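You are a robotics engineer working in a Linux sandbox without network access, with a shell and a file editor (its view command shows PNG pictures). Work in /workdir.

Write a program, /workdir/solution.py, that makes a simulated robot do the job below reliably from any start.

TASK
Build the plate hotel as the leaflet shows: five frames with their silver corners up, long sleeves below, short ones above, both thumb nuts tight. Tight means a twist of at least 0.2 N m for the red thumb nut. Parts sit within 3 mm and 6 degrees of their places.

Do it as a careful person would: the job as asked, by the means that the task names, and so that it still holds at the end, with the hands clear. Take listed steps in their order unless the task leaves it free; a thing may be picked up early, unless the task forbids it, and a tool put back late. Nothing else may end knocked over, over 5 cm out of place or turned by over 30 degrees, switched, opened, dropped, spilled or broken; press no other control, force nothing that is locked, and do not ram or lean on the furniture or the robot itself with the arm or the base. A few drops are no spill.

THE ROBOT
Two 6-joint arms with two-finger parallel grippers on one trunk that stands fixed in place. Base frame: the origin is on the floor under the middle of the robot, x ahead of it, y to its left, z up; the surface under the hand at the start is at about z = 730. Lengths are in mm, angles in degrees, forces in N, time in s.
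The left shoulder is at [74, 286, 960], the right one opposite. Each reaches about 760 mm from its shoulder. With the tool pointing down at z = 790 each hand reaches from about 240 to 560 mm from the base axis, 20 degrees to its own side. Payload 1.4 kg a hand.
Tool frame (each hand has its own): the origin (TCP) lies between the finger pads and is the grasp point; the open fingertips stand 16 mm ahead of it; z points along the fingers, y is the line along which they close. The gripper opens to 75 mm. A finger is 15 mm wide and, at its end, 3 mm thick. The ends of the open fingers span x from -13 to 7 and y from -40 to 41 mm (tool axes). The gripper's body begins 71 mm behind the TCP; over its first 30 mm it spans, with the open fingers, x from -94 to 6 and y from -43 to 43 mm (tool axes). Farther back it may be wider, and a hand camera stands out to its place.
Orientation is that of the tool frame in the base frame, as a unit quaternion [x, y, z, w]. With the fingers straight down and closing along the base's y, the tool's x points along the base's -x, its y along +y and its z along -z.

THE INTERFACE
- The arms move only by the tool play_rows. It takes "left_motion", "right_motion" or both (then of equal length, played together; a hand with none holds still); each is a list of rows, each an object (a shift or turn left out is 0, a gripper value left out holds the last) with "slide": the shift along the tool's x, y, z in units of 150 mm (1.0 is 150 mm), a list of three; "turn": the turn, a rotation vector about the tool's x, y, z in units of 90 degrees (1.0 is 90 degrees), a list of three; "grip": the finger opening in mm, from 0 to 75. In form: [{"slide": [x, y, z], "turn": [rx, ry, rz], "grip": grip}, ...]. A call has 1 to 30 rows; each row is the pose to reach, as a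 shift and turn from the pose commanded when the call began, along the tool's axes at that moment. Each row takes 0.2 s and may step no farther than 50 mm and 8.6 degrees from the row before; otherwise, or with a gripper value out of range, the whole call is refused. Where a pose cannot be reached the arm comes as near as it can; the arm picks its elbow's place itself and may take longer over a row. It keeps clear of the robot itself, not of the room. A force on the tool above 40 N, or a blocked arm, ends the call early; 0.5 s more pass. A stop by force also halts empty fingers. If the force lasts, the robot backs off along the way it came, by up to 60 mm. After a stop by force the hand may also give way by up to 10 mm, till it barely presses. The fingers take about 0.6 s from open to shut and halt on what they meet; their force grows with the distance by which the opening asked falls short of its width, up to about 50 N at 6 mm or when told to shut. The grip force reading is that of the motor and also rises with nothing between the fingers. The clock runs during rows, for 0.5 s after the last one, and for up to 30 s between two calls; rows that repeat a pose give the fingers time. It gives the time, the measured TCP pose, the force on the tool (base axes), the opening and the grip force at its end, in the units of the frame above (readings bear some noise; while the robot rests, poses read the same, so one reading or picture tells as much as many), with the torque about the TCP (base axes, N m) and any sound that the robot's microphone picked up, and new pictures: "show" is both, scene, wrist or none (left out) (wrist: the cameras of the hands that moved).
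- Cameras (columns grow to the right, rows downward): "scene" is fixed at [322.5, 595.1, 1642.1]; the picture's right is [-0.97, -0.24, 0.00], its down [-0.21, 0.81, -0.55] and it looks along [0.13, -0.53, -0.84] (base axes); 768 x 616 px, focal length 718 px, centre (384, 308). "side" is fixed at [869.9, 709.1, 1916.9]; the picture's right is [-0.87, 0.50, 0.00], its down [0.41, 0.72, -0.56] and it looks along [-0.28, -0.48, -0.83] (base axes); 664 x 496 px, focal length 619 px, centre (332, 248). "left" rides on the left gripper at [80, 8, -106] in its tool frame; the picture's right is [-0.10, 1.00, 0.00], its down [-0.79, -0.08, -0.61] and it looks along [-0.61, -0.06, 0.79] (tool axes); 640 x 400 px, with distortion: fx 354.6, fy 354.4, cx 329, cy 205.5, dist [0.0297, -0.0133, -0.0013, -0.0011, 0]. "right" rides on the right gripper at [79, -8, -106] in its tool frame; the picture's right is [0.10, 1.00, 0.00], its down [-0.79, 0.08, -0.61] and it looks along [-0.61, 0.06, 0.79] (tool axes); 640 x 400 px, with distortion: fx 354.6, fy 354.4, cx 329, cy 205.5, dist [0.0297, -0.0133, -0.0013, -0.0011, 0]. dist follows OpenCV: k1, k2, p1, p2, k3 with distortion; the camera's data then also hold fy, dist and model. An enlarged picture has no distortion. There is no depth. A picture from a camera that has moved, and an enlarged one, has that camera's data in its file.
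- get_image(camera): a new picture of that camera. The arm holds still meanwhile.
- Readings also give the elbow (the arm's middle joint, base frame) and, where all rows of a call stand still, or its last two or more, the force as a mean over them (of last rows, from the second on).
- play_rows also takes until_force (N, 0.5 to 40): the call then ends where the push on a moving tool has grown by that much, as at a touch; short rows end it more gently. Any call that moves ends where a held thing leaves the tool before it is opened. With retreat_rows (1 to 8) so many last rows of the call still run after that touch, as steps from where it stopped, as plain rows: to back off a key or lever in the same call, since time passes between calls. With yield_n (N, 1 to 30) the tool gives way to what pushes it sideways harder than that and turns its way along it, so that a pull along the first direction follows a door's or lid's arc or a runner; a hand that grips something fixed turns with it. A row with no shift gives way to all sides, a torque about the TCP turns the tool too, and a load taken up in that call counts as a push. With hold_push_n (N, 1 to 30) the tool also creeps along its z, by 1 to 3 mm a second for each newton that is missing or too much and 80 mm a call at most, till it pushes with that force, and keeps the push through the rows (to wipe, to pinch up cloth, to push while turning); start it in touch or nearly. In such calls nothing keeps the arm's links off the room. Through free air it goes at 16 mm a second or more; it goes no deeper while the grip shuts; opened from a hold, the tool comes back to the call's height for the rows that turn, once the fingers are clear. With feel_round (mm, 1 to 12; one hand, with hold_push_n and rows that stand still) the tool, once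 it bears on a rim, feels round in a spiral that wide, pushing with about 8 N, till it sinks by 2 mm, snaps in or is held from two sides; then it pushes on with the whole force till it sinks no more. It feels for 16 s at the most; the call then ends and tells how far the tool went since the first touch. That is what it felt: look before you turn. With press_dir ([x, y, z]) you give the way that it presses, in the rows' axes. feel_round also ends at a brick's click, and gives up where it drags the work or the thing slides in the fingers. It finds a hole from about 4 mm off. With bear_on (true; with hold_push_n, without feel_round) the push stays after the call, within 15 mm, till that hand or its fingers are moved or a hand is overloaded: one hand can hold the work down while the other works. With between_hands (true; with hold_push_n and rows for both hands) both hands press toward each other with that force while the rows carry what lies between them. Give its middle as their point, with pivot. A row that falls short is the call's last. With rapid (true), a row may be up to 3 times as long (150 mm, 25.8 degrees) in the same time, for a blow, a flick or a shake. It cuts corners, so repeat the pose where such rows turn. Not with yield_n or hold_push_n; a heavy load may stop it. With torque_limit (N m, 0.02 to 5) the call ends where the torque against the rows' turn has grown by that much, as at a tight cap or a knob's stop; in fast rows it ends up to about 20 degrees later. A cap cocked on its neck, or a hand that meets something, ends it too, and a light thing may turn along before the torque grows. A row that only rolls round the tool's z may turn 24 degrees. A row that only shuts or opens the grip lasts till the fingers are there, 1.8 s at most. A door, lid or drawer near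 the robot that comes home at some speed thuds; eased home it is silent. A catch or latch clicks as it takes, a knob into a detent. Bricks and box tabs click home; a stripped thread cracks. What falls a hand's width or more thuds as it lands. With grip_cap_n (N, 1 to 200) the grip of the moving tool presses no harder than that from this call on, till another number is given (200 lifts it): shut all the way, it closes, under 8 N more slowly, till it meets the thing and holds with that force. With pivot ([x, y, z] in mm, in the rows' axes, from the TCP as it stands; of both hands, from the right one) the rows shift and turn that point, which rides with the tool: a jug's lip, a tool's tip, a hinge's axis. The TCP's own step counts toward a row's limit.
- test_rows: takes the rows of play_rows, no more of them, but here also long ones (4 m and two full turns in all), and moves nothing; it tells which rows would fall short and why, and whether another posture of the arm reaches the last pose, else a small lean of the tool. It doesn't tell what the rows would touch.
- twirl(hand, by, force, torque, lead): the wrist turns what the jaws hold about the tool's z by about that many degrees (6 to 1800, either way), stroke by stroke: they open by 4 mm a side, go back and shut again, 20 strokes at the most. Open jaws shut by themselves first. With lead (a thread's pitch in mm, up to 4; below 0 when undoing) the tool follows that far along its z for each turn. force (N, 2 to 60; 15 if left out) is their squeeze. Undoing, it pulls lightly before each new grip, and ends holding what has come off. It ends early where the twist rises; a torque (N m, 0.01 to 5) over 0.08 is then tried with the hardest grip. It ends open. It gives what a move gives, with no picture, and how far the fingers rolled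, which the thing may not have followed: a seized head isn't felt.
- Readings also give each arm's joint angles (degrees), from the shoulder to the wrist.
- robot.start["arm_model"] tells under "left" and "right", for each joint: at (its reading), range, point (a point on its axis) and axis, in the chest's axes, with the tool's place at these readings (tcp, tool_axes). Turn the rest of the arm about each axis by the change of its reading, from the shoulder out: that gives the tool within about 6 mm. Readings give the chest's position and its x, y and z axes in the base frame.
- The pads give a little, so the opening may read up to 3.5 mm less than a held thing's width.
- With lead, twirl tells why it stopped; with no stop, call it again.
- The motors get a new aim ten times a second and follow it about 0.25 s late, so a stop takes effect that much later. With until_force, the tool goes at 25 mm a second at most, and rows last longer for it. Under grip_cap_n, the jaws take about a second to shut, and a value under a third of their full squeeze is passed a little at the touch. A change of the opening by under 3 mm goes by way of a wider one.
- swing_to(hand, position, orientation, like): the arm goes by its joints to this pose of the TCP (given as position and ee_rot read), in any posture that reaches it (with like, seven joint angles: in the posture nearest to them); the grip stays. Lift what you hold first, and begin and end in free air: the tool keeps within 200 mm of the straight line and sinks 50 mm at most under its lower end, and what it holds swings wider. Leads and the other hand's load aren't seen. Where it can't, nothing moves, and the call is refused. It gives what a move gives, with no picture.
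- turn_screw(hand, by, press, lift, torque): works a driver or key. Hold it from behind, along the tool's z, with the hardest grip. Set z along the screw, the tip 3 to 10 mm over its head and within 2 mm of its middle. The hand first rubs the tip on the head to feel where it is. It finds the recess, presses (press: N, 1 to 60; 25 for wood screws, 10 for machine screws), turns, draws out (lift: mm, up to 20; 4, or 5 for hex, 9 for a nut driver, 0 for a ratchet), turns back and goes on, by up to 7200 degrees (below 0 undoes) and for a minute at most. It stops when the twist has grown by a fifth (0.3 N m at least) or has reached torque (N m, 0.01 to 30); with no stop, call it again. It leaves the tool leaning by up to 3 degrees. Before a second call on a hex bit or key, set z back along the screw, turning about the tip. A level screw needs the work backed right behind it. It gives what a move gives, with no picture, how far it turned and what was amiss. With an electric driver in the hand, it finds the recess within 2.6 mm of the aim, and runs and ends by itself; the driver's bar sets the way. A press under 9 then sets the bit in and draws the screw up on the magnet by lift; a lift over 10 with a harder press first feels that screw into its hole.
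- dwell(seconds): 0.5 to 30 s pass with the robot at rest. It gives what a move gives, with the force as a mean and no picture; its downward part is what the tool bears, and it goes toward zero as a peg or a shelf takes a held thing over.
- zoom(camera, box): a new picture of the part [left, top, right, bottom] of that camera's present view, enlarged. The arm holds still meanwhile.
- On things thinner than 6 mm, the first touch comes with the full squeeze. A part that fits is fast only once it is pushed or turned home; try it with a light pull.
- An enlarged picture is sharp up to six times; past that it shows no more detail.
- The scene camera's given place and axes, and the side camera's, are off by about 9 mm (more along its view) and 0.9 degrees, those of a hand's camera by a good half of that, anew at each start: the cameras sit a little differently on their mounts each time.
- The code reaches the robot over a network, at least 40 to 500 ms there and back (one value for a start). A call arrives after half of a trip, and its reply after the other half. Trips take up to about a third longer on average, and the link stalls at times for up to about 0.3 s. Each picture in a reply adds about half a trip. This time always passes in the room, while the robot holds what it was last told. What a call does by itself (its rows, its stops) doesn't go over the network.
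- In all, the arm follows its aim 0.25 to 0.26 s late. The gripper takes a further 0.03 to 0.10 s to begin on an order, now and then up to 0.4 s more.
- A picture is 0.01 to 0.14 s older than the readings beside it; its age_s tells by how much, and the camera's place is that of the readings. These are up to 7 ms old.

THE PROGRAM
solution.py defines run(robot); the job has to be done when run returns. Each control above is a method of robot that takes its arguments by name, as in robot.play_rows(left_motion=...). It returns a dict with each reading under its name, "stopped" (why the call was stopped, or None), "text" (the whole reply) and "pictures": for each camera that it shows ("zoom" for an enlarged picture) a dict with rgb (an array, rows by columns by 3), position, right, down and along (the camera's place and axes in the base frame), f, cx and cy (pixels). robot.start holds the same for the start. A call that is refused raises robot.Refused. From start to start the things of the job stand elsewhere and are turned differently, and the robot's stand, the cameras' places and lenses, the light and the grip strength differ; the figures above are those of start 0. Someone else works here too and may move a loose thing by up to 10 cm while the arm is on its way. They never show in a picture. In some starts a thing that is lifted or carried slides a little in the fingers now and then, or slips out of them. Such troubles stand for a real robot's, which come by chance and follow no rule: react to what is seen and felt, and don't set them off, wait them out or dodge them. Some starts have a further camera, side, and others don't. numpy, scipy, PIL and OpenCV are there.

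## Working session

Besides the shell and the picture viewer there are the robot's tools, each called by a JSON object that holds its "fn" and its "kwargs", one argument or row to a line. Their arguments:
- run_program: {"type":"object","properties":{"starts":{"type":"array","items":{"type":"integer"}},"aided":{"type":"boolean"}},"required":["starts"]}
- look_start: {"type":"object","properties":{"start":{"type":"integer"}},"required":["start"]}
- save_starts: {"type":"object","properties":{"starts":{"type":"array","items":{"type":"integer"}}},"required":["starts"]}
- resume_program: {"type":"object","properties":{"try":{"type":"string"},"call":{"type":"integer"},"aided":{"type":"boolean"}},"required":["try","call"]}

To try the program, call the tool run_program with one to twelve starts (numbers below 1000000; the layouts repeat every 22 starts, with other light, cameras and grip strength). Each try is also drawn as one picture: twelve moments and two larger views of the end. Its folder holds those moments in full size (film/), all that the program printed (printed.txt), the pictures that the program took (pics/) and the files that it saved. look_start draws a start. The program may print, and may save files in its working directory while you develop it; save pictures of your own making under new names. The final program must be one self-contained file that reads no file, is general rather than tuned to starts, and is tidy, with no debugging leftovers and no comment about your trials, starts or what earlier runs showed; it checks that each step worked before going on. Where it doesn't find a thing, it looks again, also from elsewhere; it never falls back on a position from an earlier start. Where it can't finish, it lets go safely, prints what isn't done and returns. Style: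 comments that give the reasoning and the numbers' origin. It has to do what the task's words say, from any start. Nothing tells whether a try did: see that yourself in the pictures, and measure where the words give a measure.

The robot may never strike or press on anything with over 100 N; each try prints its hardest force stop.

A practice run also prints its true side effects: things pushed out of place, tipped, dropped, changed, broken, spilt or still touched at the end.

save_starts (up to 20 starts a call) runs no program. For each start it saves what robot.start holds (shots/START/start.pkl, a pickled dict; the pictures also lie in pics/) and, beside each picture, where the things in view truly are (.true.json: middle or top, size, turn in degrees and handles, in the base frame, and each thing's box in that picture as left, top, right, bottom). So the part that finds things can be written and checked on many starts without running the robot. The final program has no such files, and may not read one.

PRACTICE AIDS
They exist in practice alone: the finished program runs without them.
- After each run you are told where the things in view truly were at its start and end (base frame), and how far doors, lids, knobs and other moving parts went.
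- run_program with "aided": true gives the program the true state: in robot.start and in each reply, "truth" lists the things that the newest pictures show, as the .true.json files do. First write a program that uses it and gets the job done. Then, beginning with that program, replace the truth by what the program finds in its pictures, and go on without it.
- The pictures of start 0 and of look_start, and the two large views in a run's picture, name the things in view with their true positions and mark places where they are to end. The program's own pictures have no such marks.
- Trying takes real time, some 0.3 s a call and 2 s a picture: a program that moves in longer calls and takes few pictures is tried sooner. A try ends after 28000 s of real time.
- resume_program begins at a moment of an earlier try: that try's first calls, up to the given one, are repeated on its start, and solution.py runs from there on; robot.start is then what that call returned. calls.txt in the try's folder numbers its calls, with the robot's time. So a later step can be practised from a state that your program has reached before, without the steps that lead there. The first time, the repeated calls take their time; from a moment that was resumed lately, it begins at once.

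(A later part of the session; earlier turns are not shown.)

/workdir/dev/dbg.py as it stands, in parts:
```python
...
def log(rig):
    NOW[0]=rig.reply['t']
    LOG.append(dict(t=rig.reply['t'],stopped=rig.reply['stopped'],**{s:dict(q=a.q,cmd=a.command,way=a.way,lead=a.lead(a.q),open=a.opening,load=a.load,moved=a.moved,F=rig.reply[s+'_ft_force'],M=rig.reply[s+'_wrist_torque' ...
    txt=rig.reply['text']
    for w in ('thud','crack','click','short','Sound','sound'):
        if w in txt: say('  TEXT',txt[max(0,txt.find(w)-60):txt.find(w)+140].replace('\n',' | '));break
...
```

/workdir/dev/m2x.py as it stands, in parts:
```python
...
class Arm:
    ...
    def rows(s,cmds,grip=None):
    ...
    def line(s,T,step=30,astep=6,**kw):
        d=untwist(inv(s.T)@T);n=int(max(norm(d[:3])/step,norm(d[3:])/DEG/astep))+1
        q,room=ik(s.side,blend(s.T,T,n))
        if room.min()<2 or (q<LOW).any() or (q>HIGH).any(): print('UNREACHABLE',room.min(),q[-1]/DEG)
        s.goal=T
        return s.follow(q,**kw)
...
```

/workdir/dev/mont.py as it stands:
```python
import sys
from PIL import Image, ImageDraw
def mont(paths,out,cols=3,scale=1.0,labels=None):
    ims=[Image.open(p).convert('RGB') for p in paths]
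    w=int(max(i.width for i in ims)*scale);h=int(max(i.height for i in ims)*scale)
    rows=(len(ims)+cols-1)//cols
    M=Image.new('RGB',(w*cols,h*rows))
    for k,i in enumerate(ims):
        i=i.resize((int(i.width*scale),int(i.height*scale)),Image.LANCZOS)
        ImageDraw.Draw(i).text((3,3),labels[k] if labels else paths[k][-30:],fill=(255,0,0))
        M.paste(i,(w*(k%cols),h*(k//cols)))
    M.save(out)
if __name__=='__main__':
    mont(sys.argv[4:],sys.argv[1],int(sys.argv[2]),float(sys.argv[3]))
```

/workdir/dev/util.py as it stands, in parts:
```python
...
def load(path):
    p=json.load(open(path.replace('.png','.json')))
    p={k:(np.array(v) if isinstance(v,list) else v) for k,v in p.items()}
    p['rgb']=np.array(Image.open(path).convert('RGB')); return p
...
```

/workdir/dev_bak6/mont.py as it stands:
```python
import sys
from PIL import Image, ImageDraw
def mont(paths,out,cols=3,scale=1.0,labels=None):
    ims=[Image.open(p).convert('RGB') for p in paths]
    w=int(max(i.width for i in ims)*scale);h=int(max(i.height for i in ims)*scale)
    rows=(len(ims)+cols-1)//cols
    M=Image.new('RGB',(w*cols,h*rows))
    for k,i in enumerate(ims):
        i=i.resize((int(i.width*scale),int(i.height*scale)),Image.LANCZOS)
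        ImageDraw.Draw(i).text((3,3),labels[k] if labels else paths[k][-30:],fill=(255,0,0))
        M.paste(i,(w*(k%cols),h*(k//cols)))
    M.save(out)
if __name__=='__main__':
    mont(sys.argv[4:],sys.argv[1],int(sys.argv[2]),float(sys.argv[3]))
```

```bash
cd /workdir/runs && cat > ../dev/b7.py <<'EOF'
import pickle,sys,numpy as np,cv2
D=np.pi/180;rows=[]
for d in sys.argv[1:]:
    L=pickle.load(open(d+'/log.pkl','rb'))
    for s in ('left','right'):
        ims=[np.full((200,240,3),255,np.uint8) for j in range(6)]
        for j,im in enumerate(ims):
            for k in range(4): cv2.line(im,(k*70,0),(k*70,200),(200,200,200));cv2.line(im,(0,170-k*70),(240,170-k*70),(200,200,200))
            cv2.putText(im,'%s %s q%d'%(d[4:],s[0],j+1),(5,12),0,.4,(0,0,0))
        for a,b in zip(L,L[1:]):
            a,b=a[s],b[s]
            if abs(b['cmd']-a['cmd']).max()<1e-6 or abs(b['q']-a['q']).max()>2*D or b['moved'].all(): continue
            if abs((b['cmd']-a['q']-b['lead'])[~b['moved']]).max()>.05*D: continue
            for j in np.flatnonzero(b['moved']):
                w=b['way'][j];x=w*(b['cmd']-a['q']-b['lead'])[j]/D;y=w*(b['q']-a['q'])[j]/D
                cv2.circle(ims[j],(int(x*70),int(170-y*70)),2,((255,0,0) if w>0 else (0,0,255)),-1 if abs(b['load'][0][2])<1 else 1)
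        rows.append(np.hstack(ims))
cv2.imwrite('/tmp/m.png',np.vstack(rows))
EOF
python3 ../dev/b7.py 020_start10 020_start5 019_start9
```

```text
(no output)
```

View /tmp/m.png

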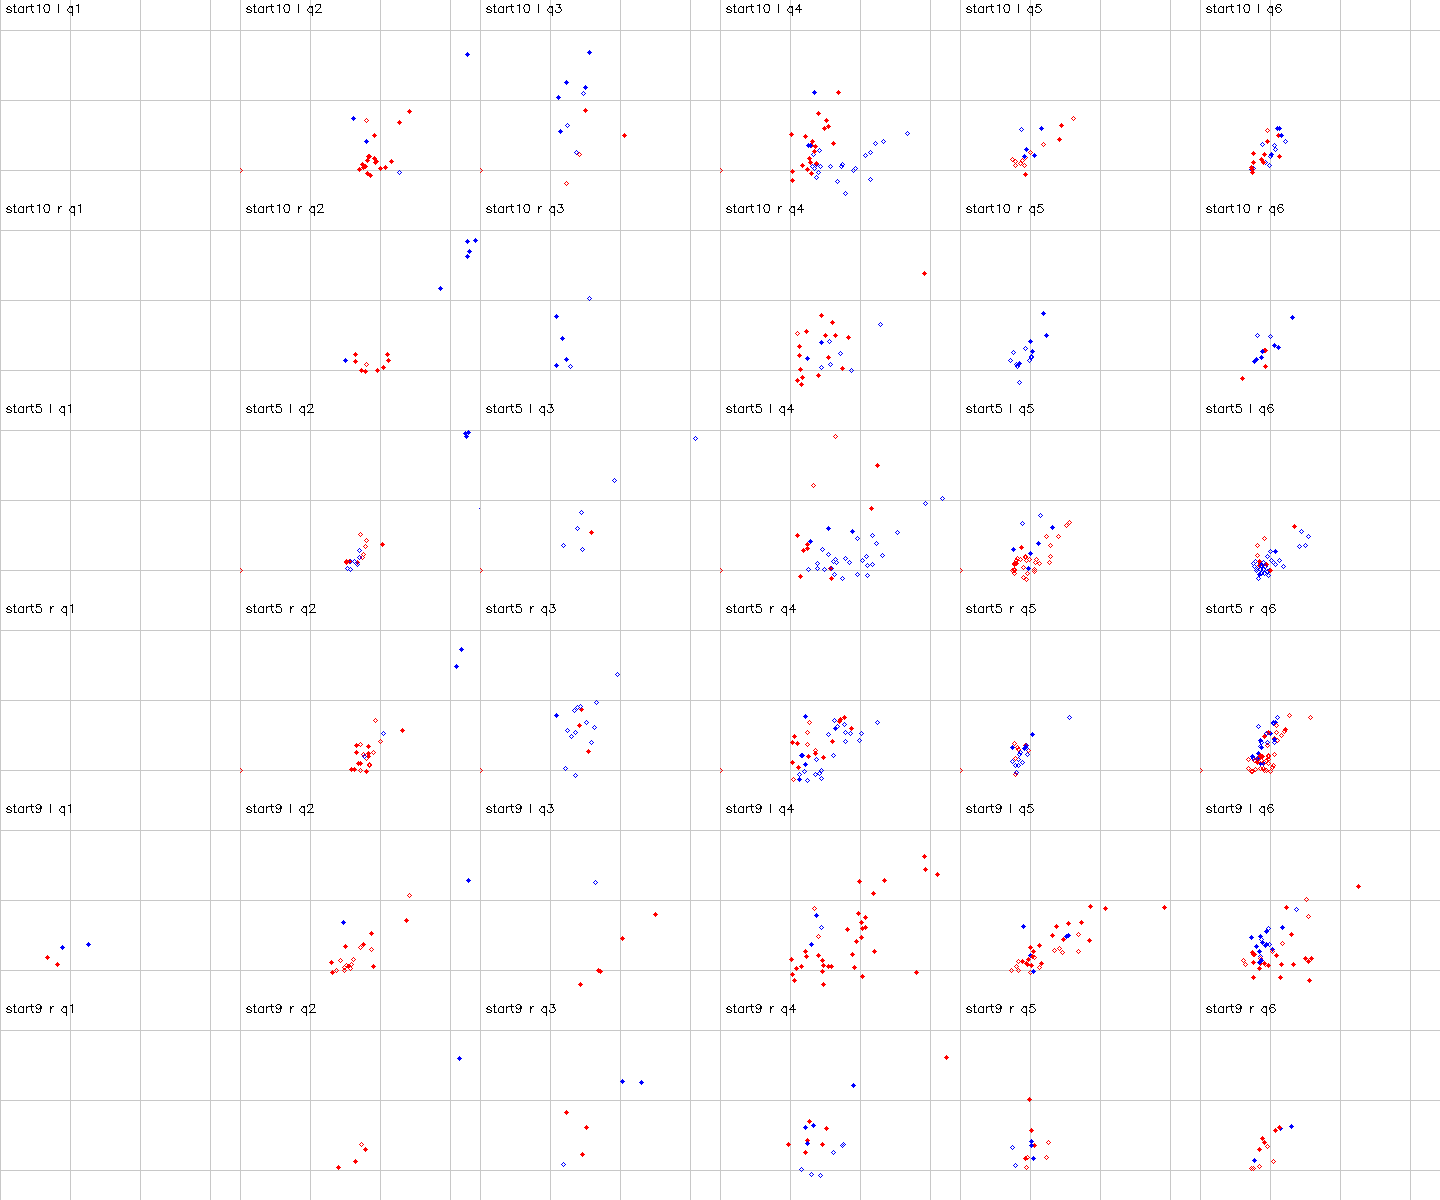

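```bash
cd /workdir/runs/020_start5 && grep -n "STATE" say.txt | awk '{printf "%s:%s:%s ", $2,$4,$5}'; echo; awk '$1>880 && $1<1003' say.txt | grep -v "STATE\|scene" | cut -c1-130 | head -120
```

```text
43.4:26:0 80.1:45:0 178.8:121:0 199.3:131:0 275.1:185:1 321.7:213:2 368.4:241:3 470.7:325:4 521.7:359:5 567.1:388:6 621.9:426:7 665.8:453:8 706.6:479:9 806.7:558:10 855.2:596:11 896.8:624:12 STATE:12:False STATE:12:True STATE:12:False STATE:12:True STATE:12:False STATE:12:True STATE:13:True STATE:14:True STATE:14:False STATE:14:True STATE:14:False STATE:14:True STATE:14:False STATE:14:True STATE:14:False STATE:14:True STATE:14:False STATE:14:True STATE:14:False STATE:14:True 
 883.8     pic 215 left  sh0.86/0.50
 883.8     pic 216 left rod rod1.00/1.00
 883.8     pic 217 right obs sh1.00/0.41
 883.8     pic 218 right zoom sh1.00/0.45 rod1.00/1.00
 883.8    trim [ 0.09  2.51 -2.15] [0.04 0.21 0.13]
 886.1    trim [1.47 0.58 2.22] [-0.39 -0.12 -0.14]
 886.9    trim [ 1.15 -0.73  1.63] [-0.61 -0.01 -0.39]
 887.8    trim [-0.13 -0.09  1.26] [-0.44  0.25 -0.43]
 887.8   left 0.53 moved 4.29
 889.6    sink short -0.53 [ 0.03  1.33 -0.17  0.11 -0.11  0.  ]
 889.6    sink short -0.53 [ 0.03  1.33 -0.17  0.11 -0.11  0.  ]
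 889.6   sunk 11.5 [ 0.03  1.33 -0.17  0.11 -0.11  0.  ]
 891.7   down to 166.5 seat 166.0 167.41 [ 0.12 -0.11  0.17 -0.29  0.11 -0.03]
 896.8     pic 219 right confirm sh0.92/0.84
 896.8   found at 166.94 166.0
 896.8 station 0 [534.43  44.08] 88.16 42.37 best 42.37 stay 42.37 []
 896.8 take frame right [ 697.18 -209.34  729.88] cost 8.03 tilt 40.01 width 47 pitch 0
 906.6     pic 221 right  fi0.99/1.00
 906.6   way up frame 0.91 0.76
 910.7    trim [ 2.44 -0.16  3.01] [ 0.12 -0.6  -0.01]
 911.9    trim [-0.2  -0.78  1.14] [-0.01  0.1  -0.13]
 913.0    trim [-0.33 -0.52  1.23] [-0.14  0.13  0.37]
 914.1    trim [-1.51 -0.38  0.13] [0.07 0.48 0.08]
 915.6   shut 46.4 49.5
 919.0     pic 222 right  fr0.83/0.67
 928.4     pic 223 right  fr0.82/0.68
 928.4     pic 224 right rod rod1.00/1.00
 928.4     pic 225 left obs fr1.00/0.89
 928.4     pic 226 left zoom fr0.99/0.90 rod1.00/1.00
 928.4    trim [-0.45  2.34 -2.28 -3.59  2.41 -2.34] [-0.    0.82  1.07]
 930.5    trim [-1.94 -0.2  -0.26 -2.71 -0.18 -0.74] [-0.15  0.89  0.26]
 931.5    trim [-1.15 -0.96  0.7  -1.32 -0.96 -0.26] [-0.32  0.64  0.06]
 932.8    trim [ 0.27  0.12  1.72 -0.02  0.12  1.6 ] [-0.04  0.24  0.1 ]
 933.7    trim [0.42 0.1  1.2  0.26 0.11 0.84] [-0.12  0.31  0.06]
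 933.7   left 0.65 moved 5.5
 933.7     pic 227 right  fr0.84/0.68
 933.7     pic 228 right rod rod1.00/0.95
 933.7     pic 229 left obs fr1.00/0.89
 933.7     pic 230 left zoom fr1.00/0.90 rod0.67/0.95
 933.7    trim [1.8  1.2  1.11 0.4  1.22 1.06] [-0.01  0.2   0.48]
 935.6    trim [-2.21 -1.2  -1.92 -2.83 -1.18 -3.17] [-0.41  1.11  0.22]
 936.6    trim [-1.48 -0.47 -1.17 -2.14 -0.46 -1.67] [-0.16  0.86  0.23]
 937.7    trim [-0.88 -0.79 -1.14 -1.12 -0.78 -1.96] [-0.27  0.76  0.08]
 938.9    trim [ 1.03  0.61 -0.14  0.74  0.62  0.05] [0.07 0.3  0.1 ]
 938.9   left 1.2 moved 1.58
 940.8    sink short 11.18 [-0.07  2.63  0.34  0.26 -0.19 -0.2 ]
 942.0    sink short 10.63 [-0.06  3.35  0.54  0.69 -0.4  -0.19]
 943.3   sunk 0.43 [ 0.03  4.12  0.72  1.1  -0.69 -0.08]
 950.1     pic 231 right  fr0.87/0.68
 950.1     pic 232 right rod rod1.00/1.00
 950.1     pic 233 left obs fr0.96/0.88
 950.1     pic 234 left zoom fr0.96/0.89 rod!0.00/0.93
 957.6     pic 235 right  fr0.83/0.68
 957.6     pic 236 right rod rod1.00/1.00
 957.6     pic 237 left obs fr0.97/0.86
 957.6     pic 238 left zoom fr0.99/0.88 rod1.00/1.00 rod1.00/0.68
 957.6    trim [-6.72 -2.71  0.63 -5.39 -2.71 -1.73] [-0.8   0.4  -0.45]
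 960.5    trim [ 0.21  1.21  0.32  0.91  1.22 -2.35] [-0.91 -0.03 -0.24]
 961.5    trim [ 0.29 -0.78  0.79  0.07 -0.71 -3.83] [-1.58 -0.25  0.07]
 962.6    trim [ 0.08 -0.4   0.64 -0.11 -0.34 -3.64] [-1.47 -0.17  0.06]
 963.6    trim [ 0.04 -0.42  0.54  0.05 -0.36 -3.68] [-1.44 -0.16 -0.01]
 963.6   left 1.52 moved 7.14
 963.6     pic 239 right  fr0.83/0.69
 963.6     pic 240 right rod rod1.00/1.00
 963.6     pic 241 left obs fr1.00/0.87
 963.6     pic 242 left zoom fr0.99/0.89 rod1.00/1.00 rod1.00/0.53
 963.6    trim [ 1.75 -1.    1.36  2.4  -0.96 -2.27] [-1.24 -0.4  -0.23]
 965.6    trim [-0.8  -1.36  0.03 -0.28 -1.33 -3.48] [-1.19  0.16 -0.17]
 966.5    trim [-1.13 -0.67  0.1  -1.12 -0.64 -2.89] [-1.01  0.24  0.  ]
 967.6    trim [1.55 1.39 4.77 1.49 1.4  3.21] [-0.54 -0.36  0.02]
 968.7    trim [0.63 0.47 3.62 0.55 0.49 1.22] [-0.82 -0.1   0.03]
 968.7   left 1.65 moved 4.21
 968.7     pic 243 right  fr0.82/0.69
 968.7     pic 244 right rod rod1.00/0.85
 968.7     pic 245 left obs fr1.00/0.87
 968.7     pic 246 left zoom fr0.99/0.89 rod1.00/0.97 rod1.00/0.33
 968.7    trim [0.58 1.2  4.31 0.15 1.23 1.9 ] [-0.82 -0.1   0.15]
 970.6    trim [-3.58 -1.18 -4.12 -3.25 -1.11 -8.84] [-1.59  1.4  -0.09]
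 971.9    trim [0.17 0.33 3.71 1.05 0.36 0.23] [-1.18  0.41 -0.29]
 973.0    trim [ 0.08  0.06  3.72  0.51  0.11 -0.2 ] [-1.33  0.41 -0.14]
 973.8    trim [ 0.04  0.01  3.35  0.36  0.06 -0.64] [-1.36  0.42 -0.1 ]
 973.8   left 1.34 moved 2.8
 973.8     pic 247 right  fr0.83/0.70
 973.8     pic 248 right rod rod1.00/0.90
 973.8     pic 249 left obs fr1.00/0.87
 973.8     pic 250 left zoom fr0.99/0.88 rod1.00/1.00 rod1.00/0.38
 973.8    trim [ 0.06 -0.15  4.17  0.75 -0.09 -0.37] [-1.54  0.42 -0.23]
 975.7    trim [-0.27 -0.44 -1.15  0.56 -0.36 -6.7 ] [-1.88  0.87 -0.27]
 976.7    trim [-0.85 -0.55  1.47 -0.12 -0.49 -3.36] [-1.64  0.66 -0.24]
 977.6    trim [ 0.46  0.34  3.39  1.09  0.39 -1.01] [-1.5   0.42 -0.21]
 978.4    trim [ 0.88  0.18  4.23  0.73  0.26 -0.75] [-1.7   0.31  0.06]
 978.4   left 1.92 moved 0.88
 980.3    sink short 14.28 [-0.03  2.88  0.41  0.3  -0.27  0.04]
 981.5    sink short 13.9 [-0.06  3.65  0.51  0.82 -0.66  0.06]
 982.9   sunk -1.87 [ 0.    4.07  1.24  1.07 -1.14  0.09]
 990.2     pic 251 right  fr0.84/0.69
 990.2     pic 252 right rod rod1.00/1.00
 990.2     pic 253 left obs fr0.90/0.90
 990.2     pic 254 left zoom fr0.99/0.91 rod!0.00/1.00 rod1.00/0.82
 990.2    trim [ 2.11  0.42 -2.85  0.89  0.45 -4.01] [-0.39  0.19  0.42]
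 992.8    trim [-1.34 -1.44 -0.56 -1.18 -1.43 -1.93] [-0.46  0.81 -0.05]
 993.9    trim [-1.11 -1.01  0.33 -1.18 -1.01 -0.83] [-0.39  0.78  0.02]
 995.1    trim [-0.11 -0.53  0.73  0.01 -0.53 -0.03] [-0.25  0.54 -0.04]
 995.1   left 0.61 moved 4.32
 997.0    sink short 10.53 [-0.1   2.41  0.56  0.14 -0.12 -0.15]
 998.2    sink short 10.41 [-0.08  3.21  0.72  0.45 -0.46 -0.22]
 999.5   sunk 1.87 [-0.01  4.01  0.85  0.73 -0.68 -0.17]
1001.3 MISHAP the frame does not go on its rod
```

```bash
cd /workdir/runs/020_start5 && rm -f /tmp/m.png; python3 ../../dev/mont.py /tmp/m.png 2 0.6 d227_right.jpg d228_rightrod.jpg d230_leftzoom.jpg d238_leftzoom.jpg d242_leftzoom.jpg d254_leftzoom.jpg
```

```text
(no output)
```

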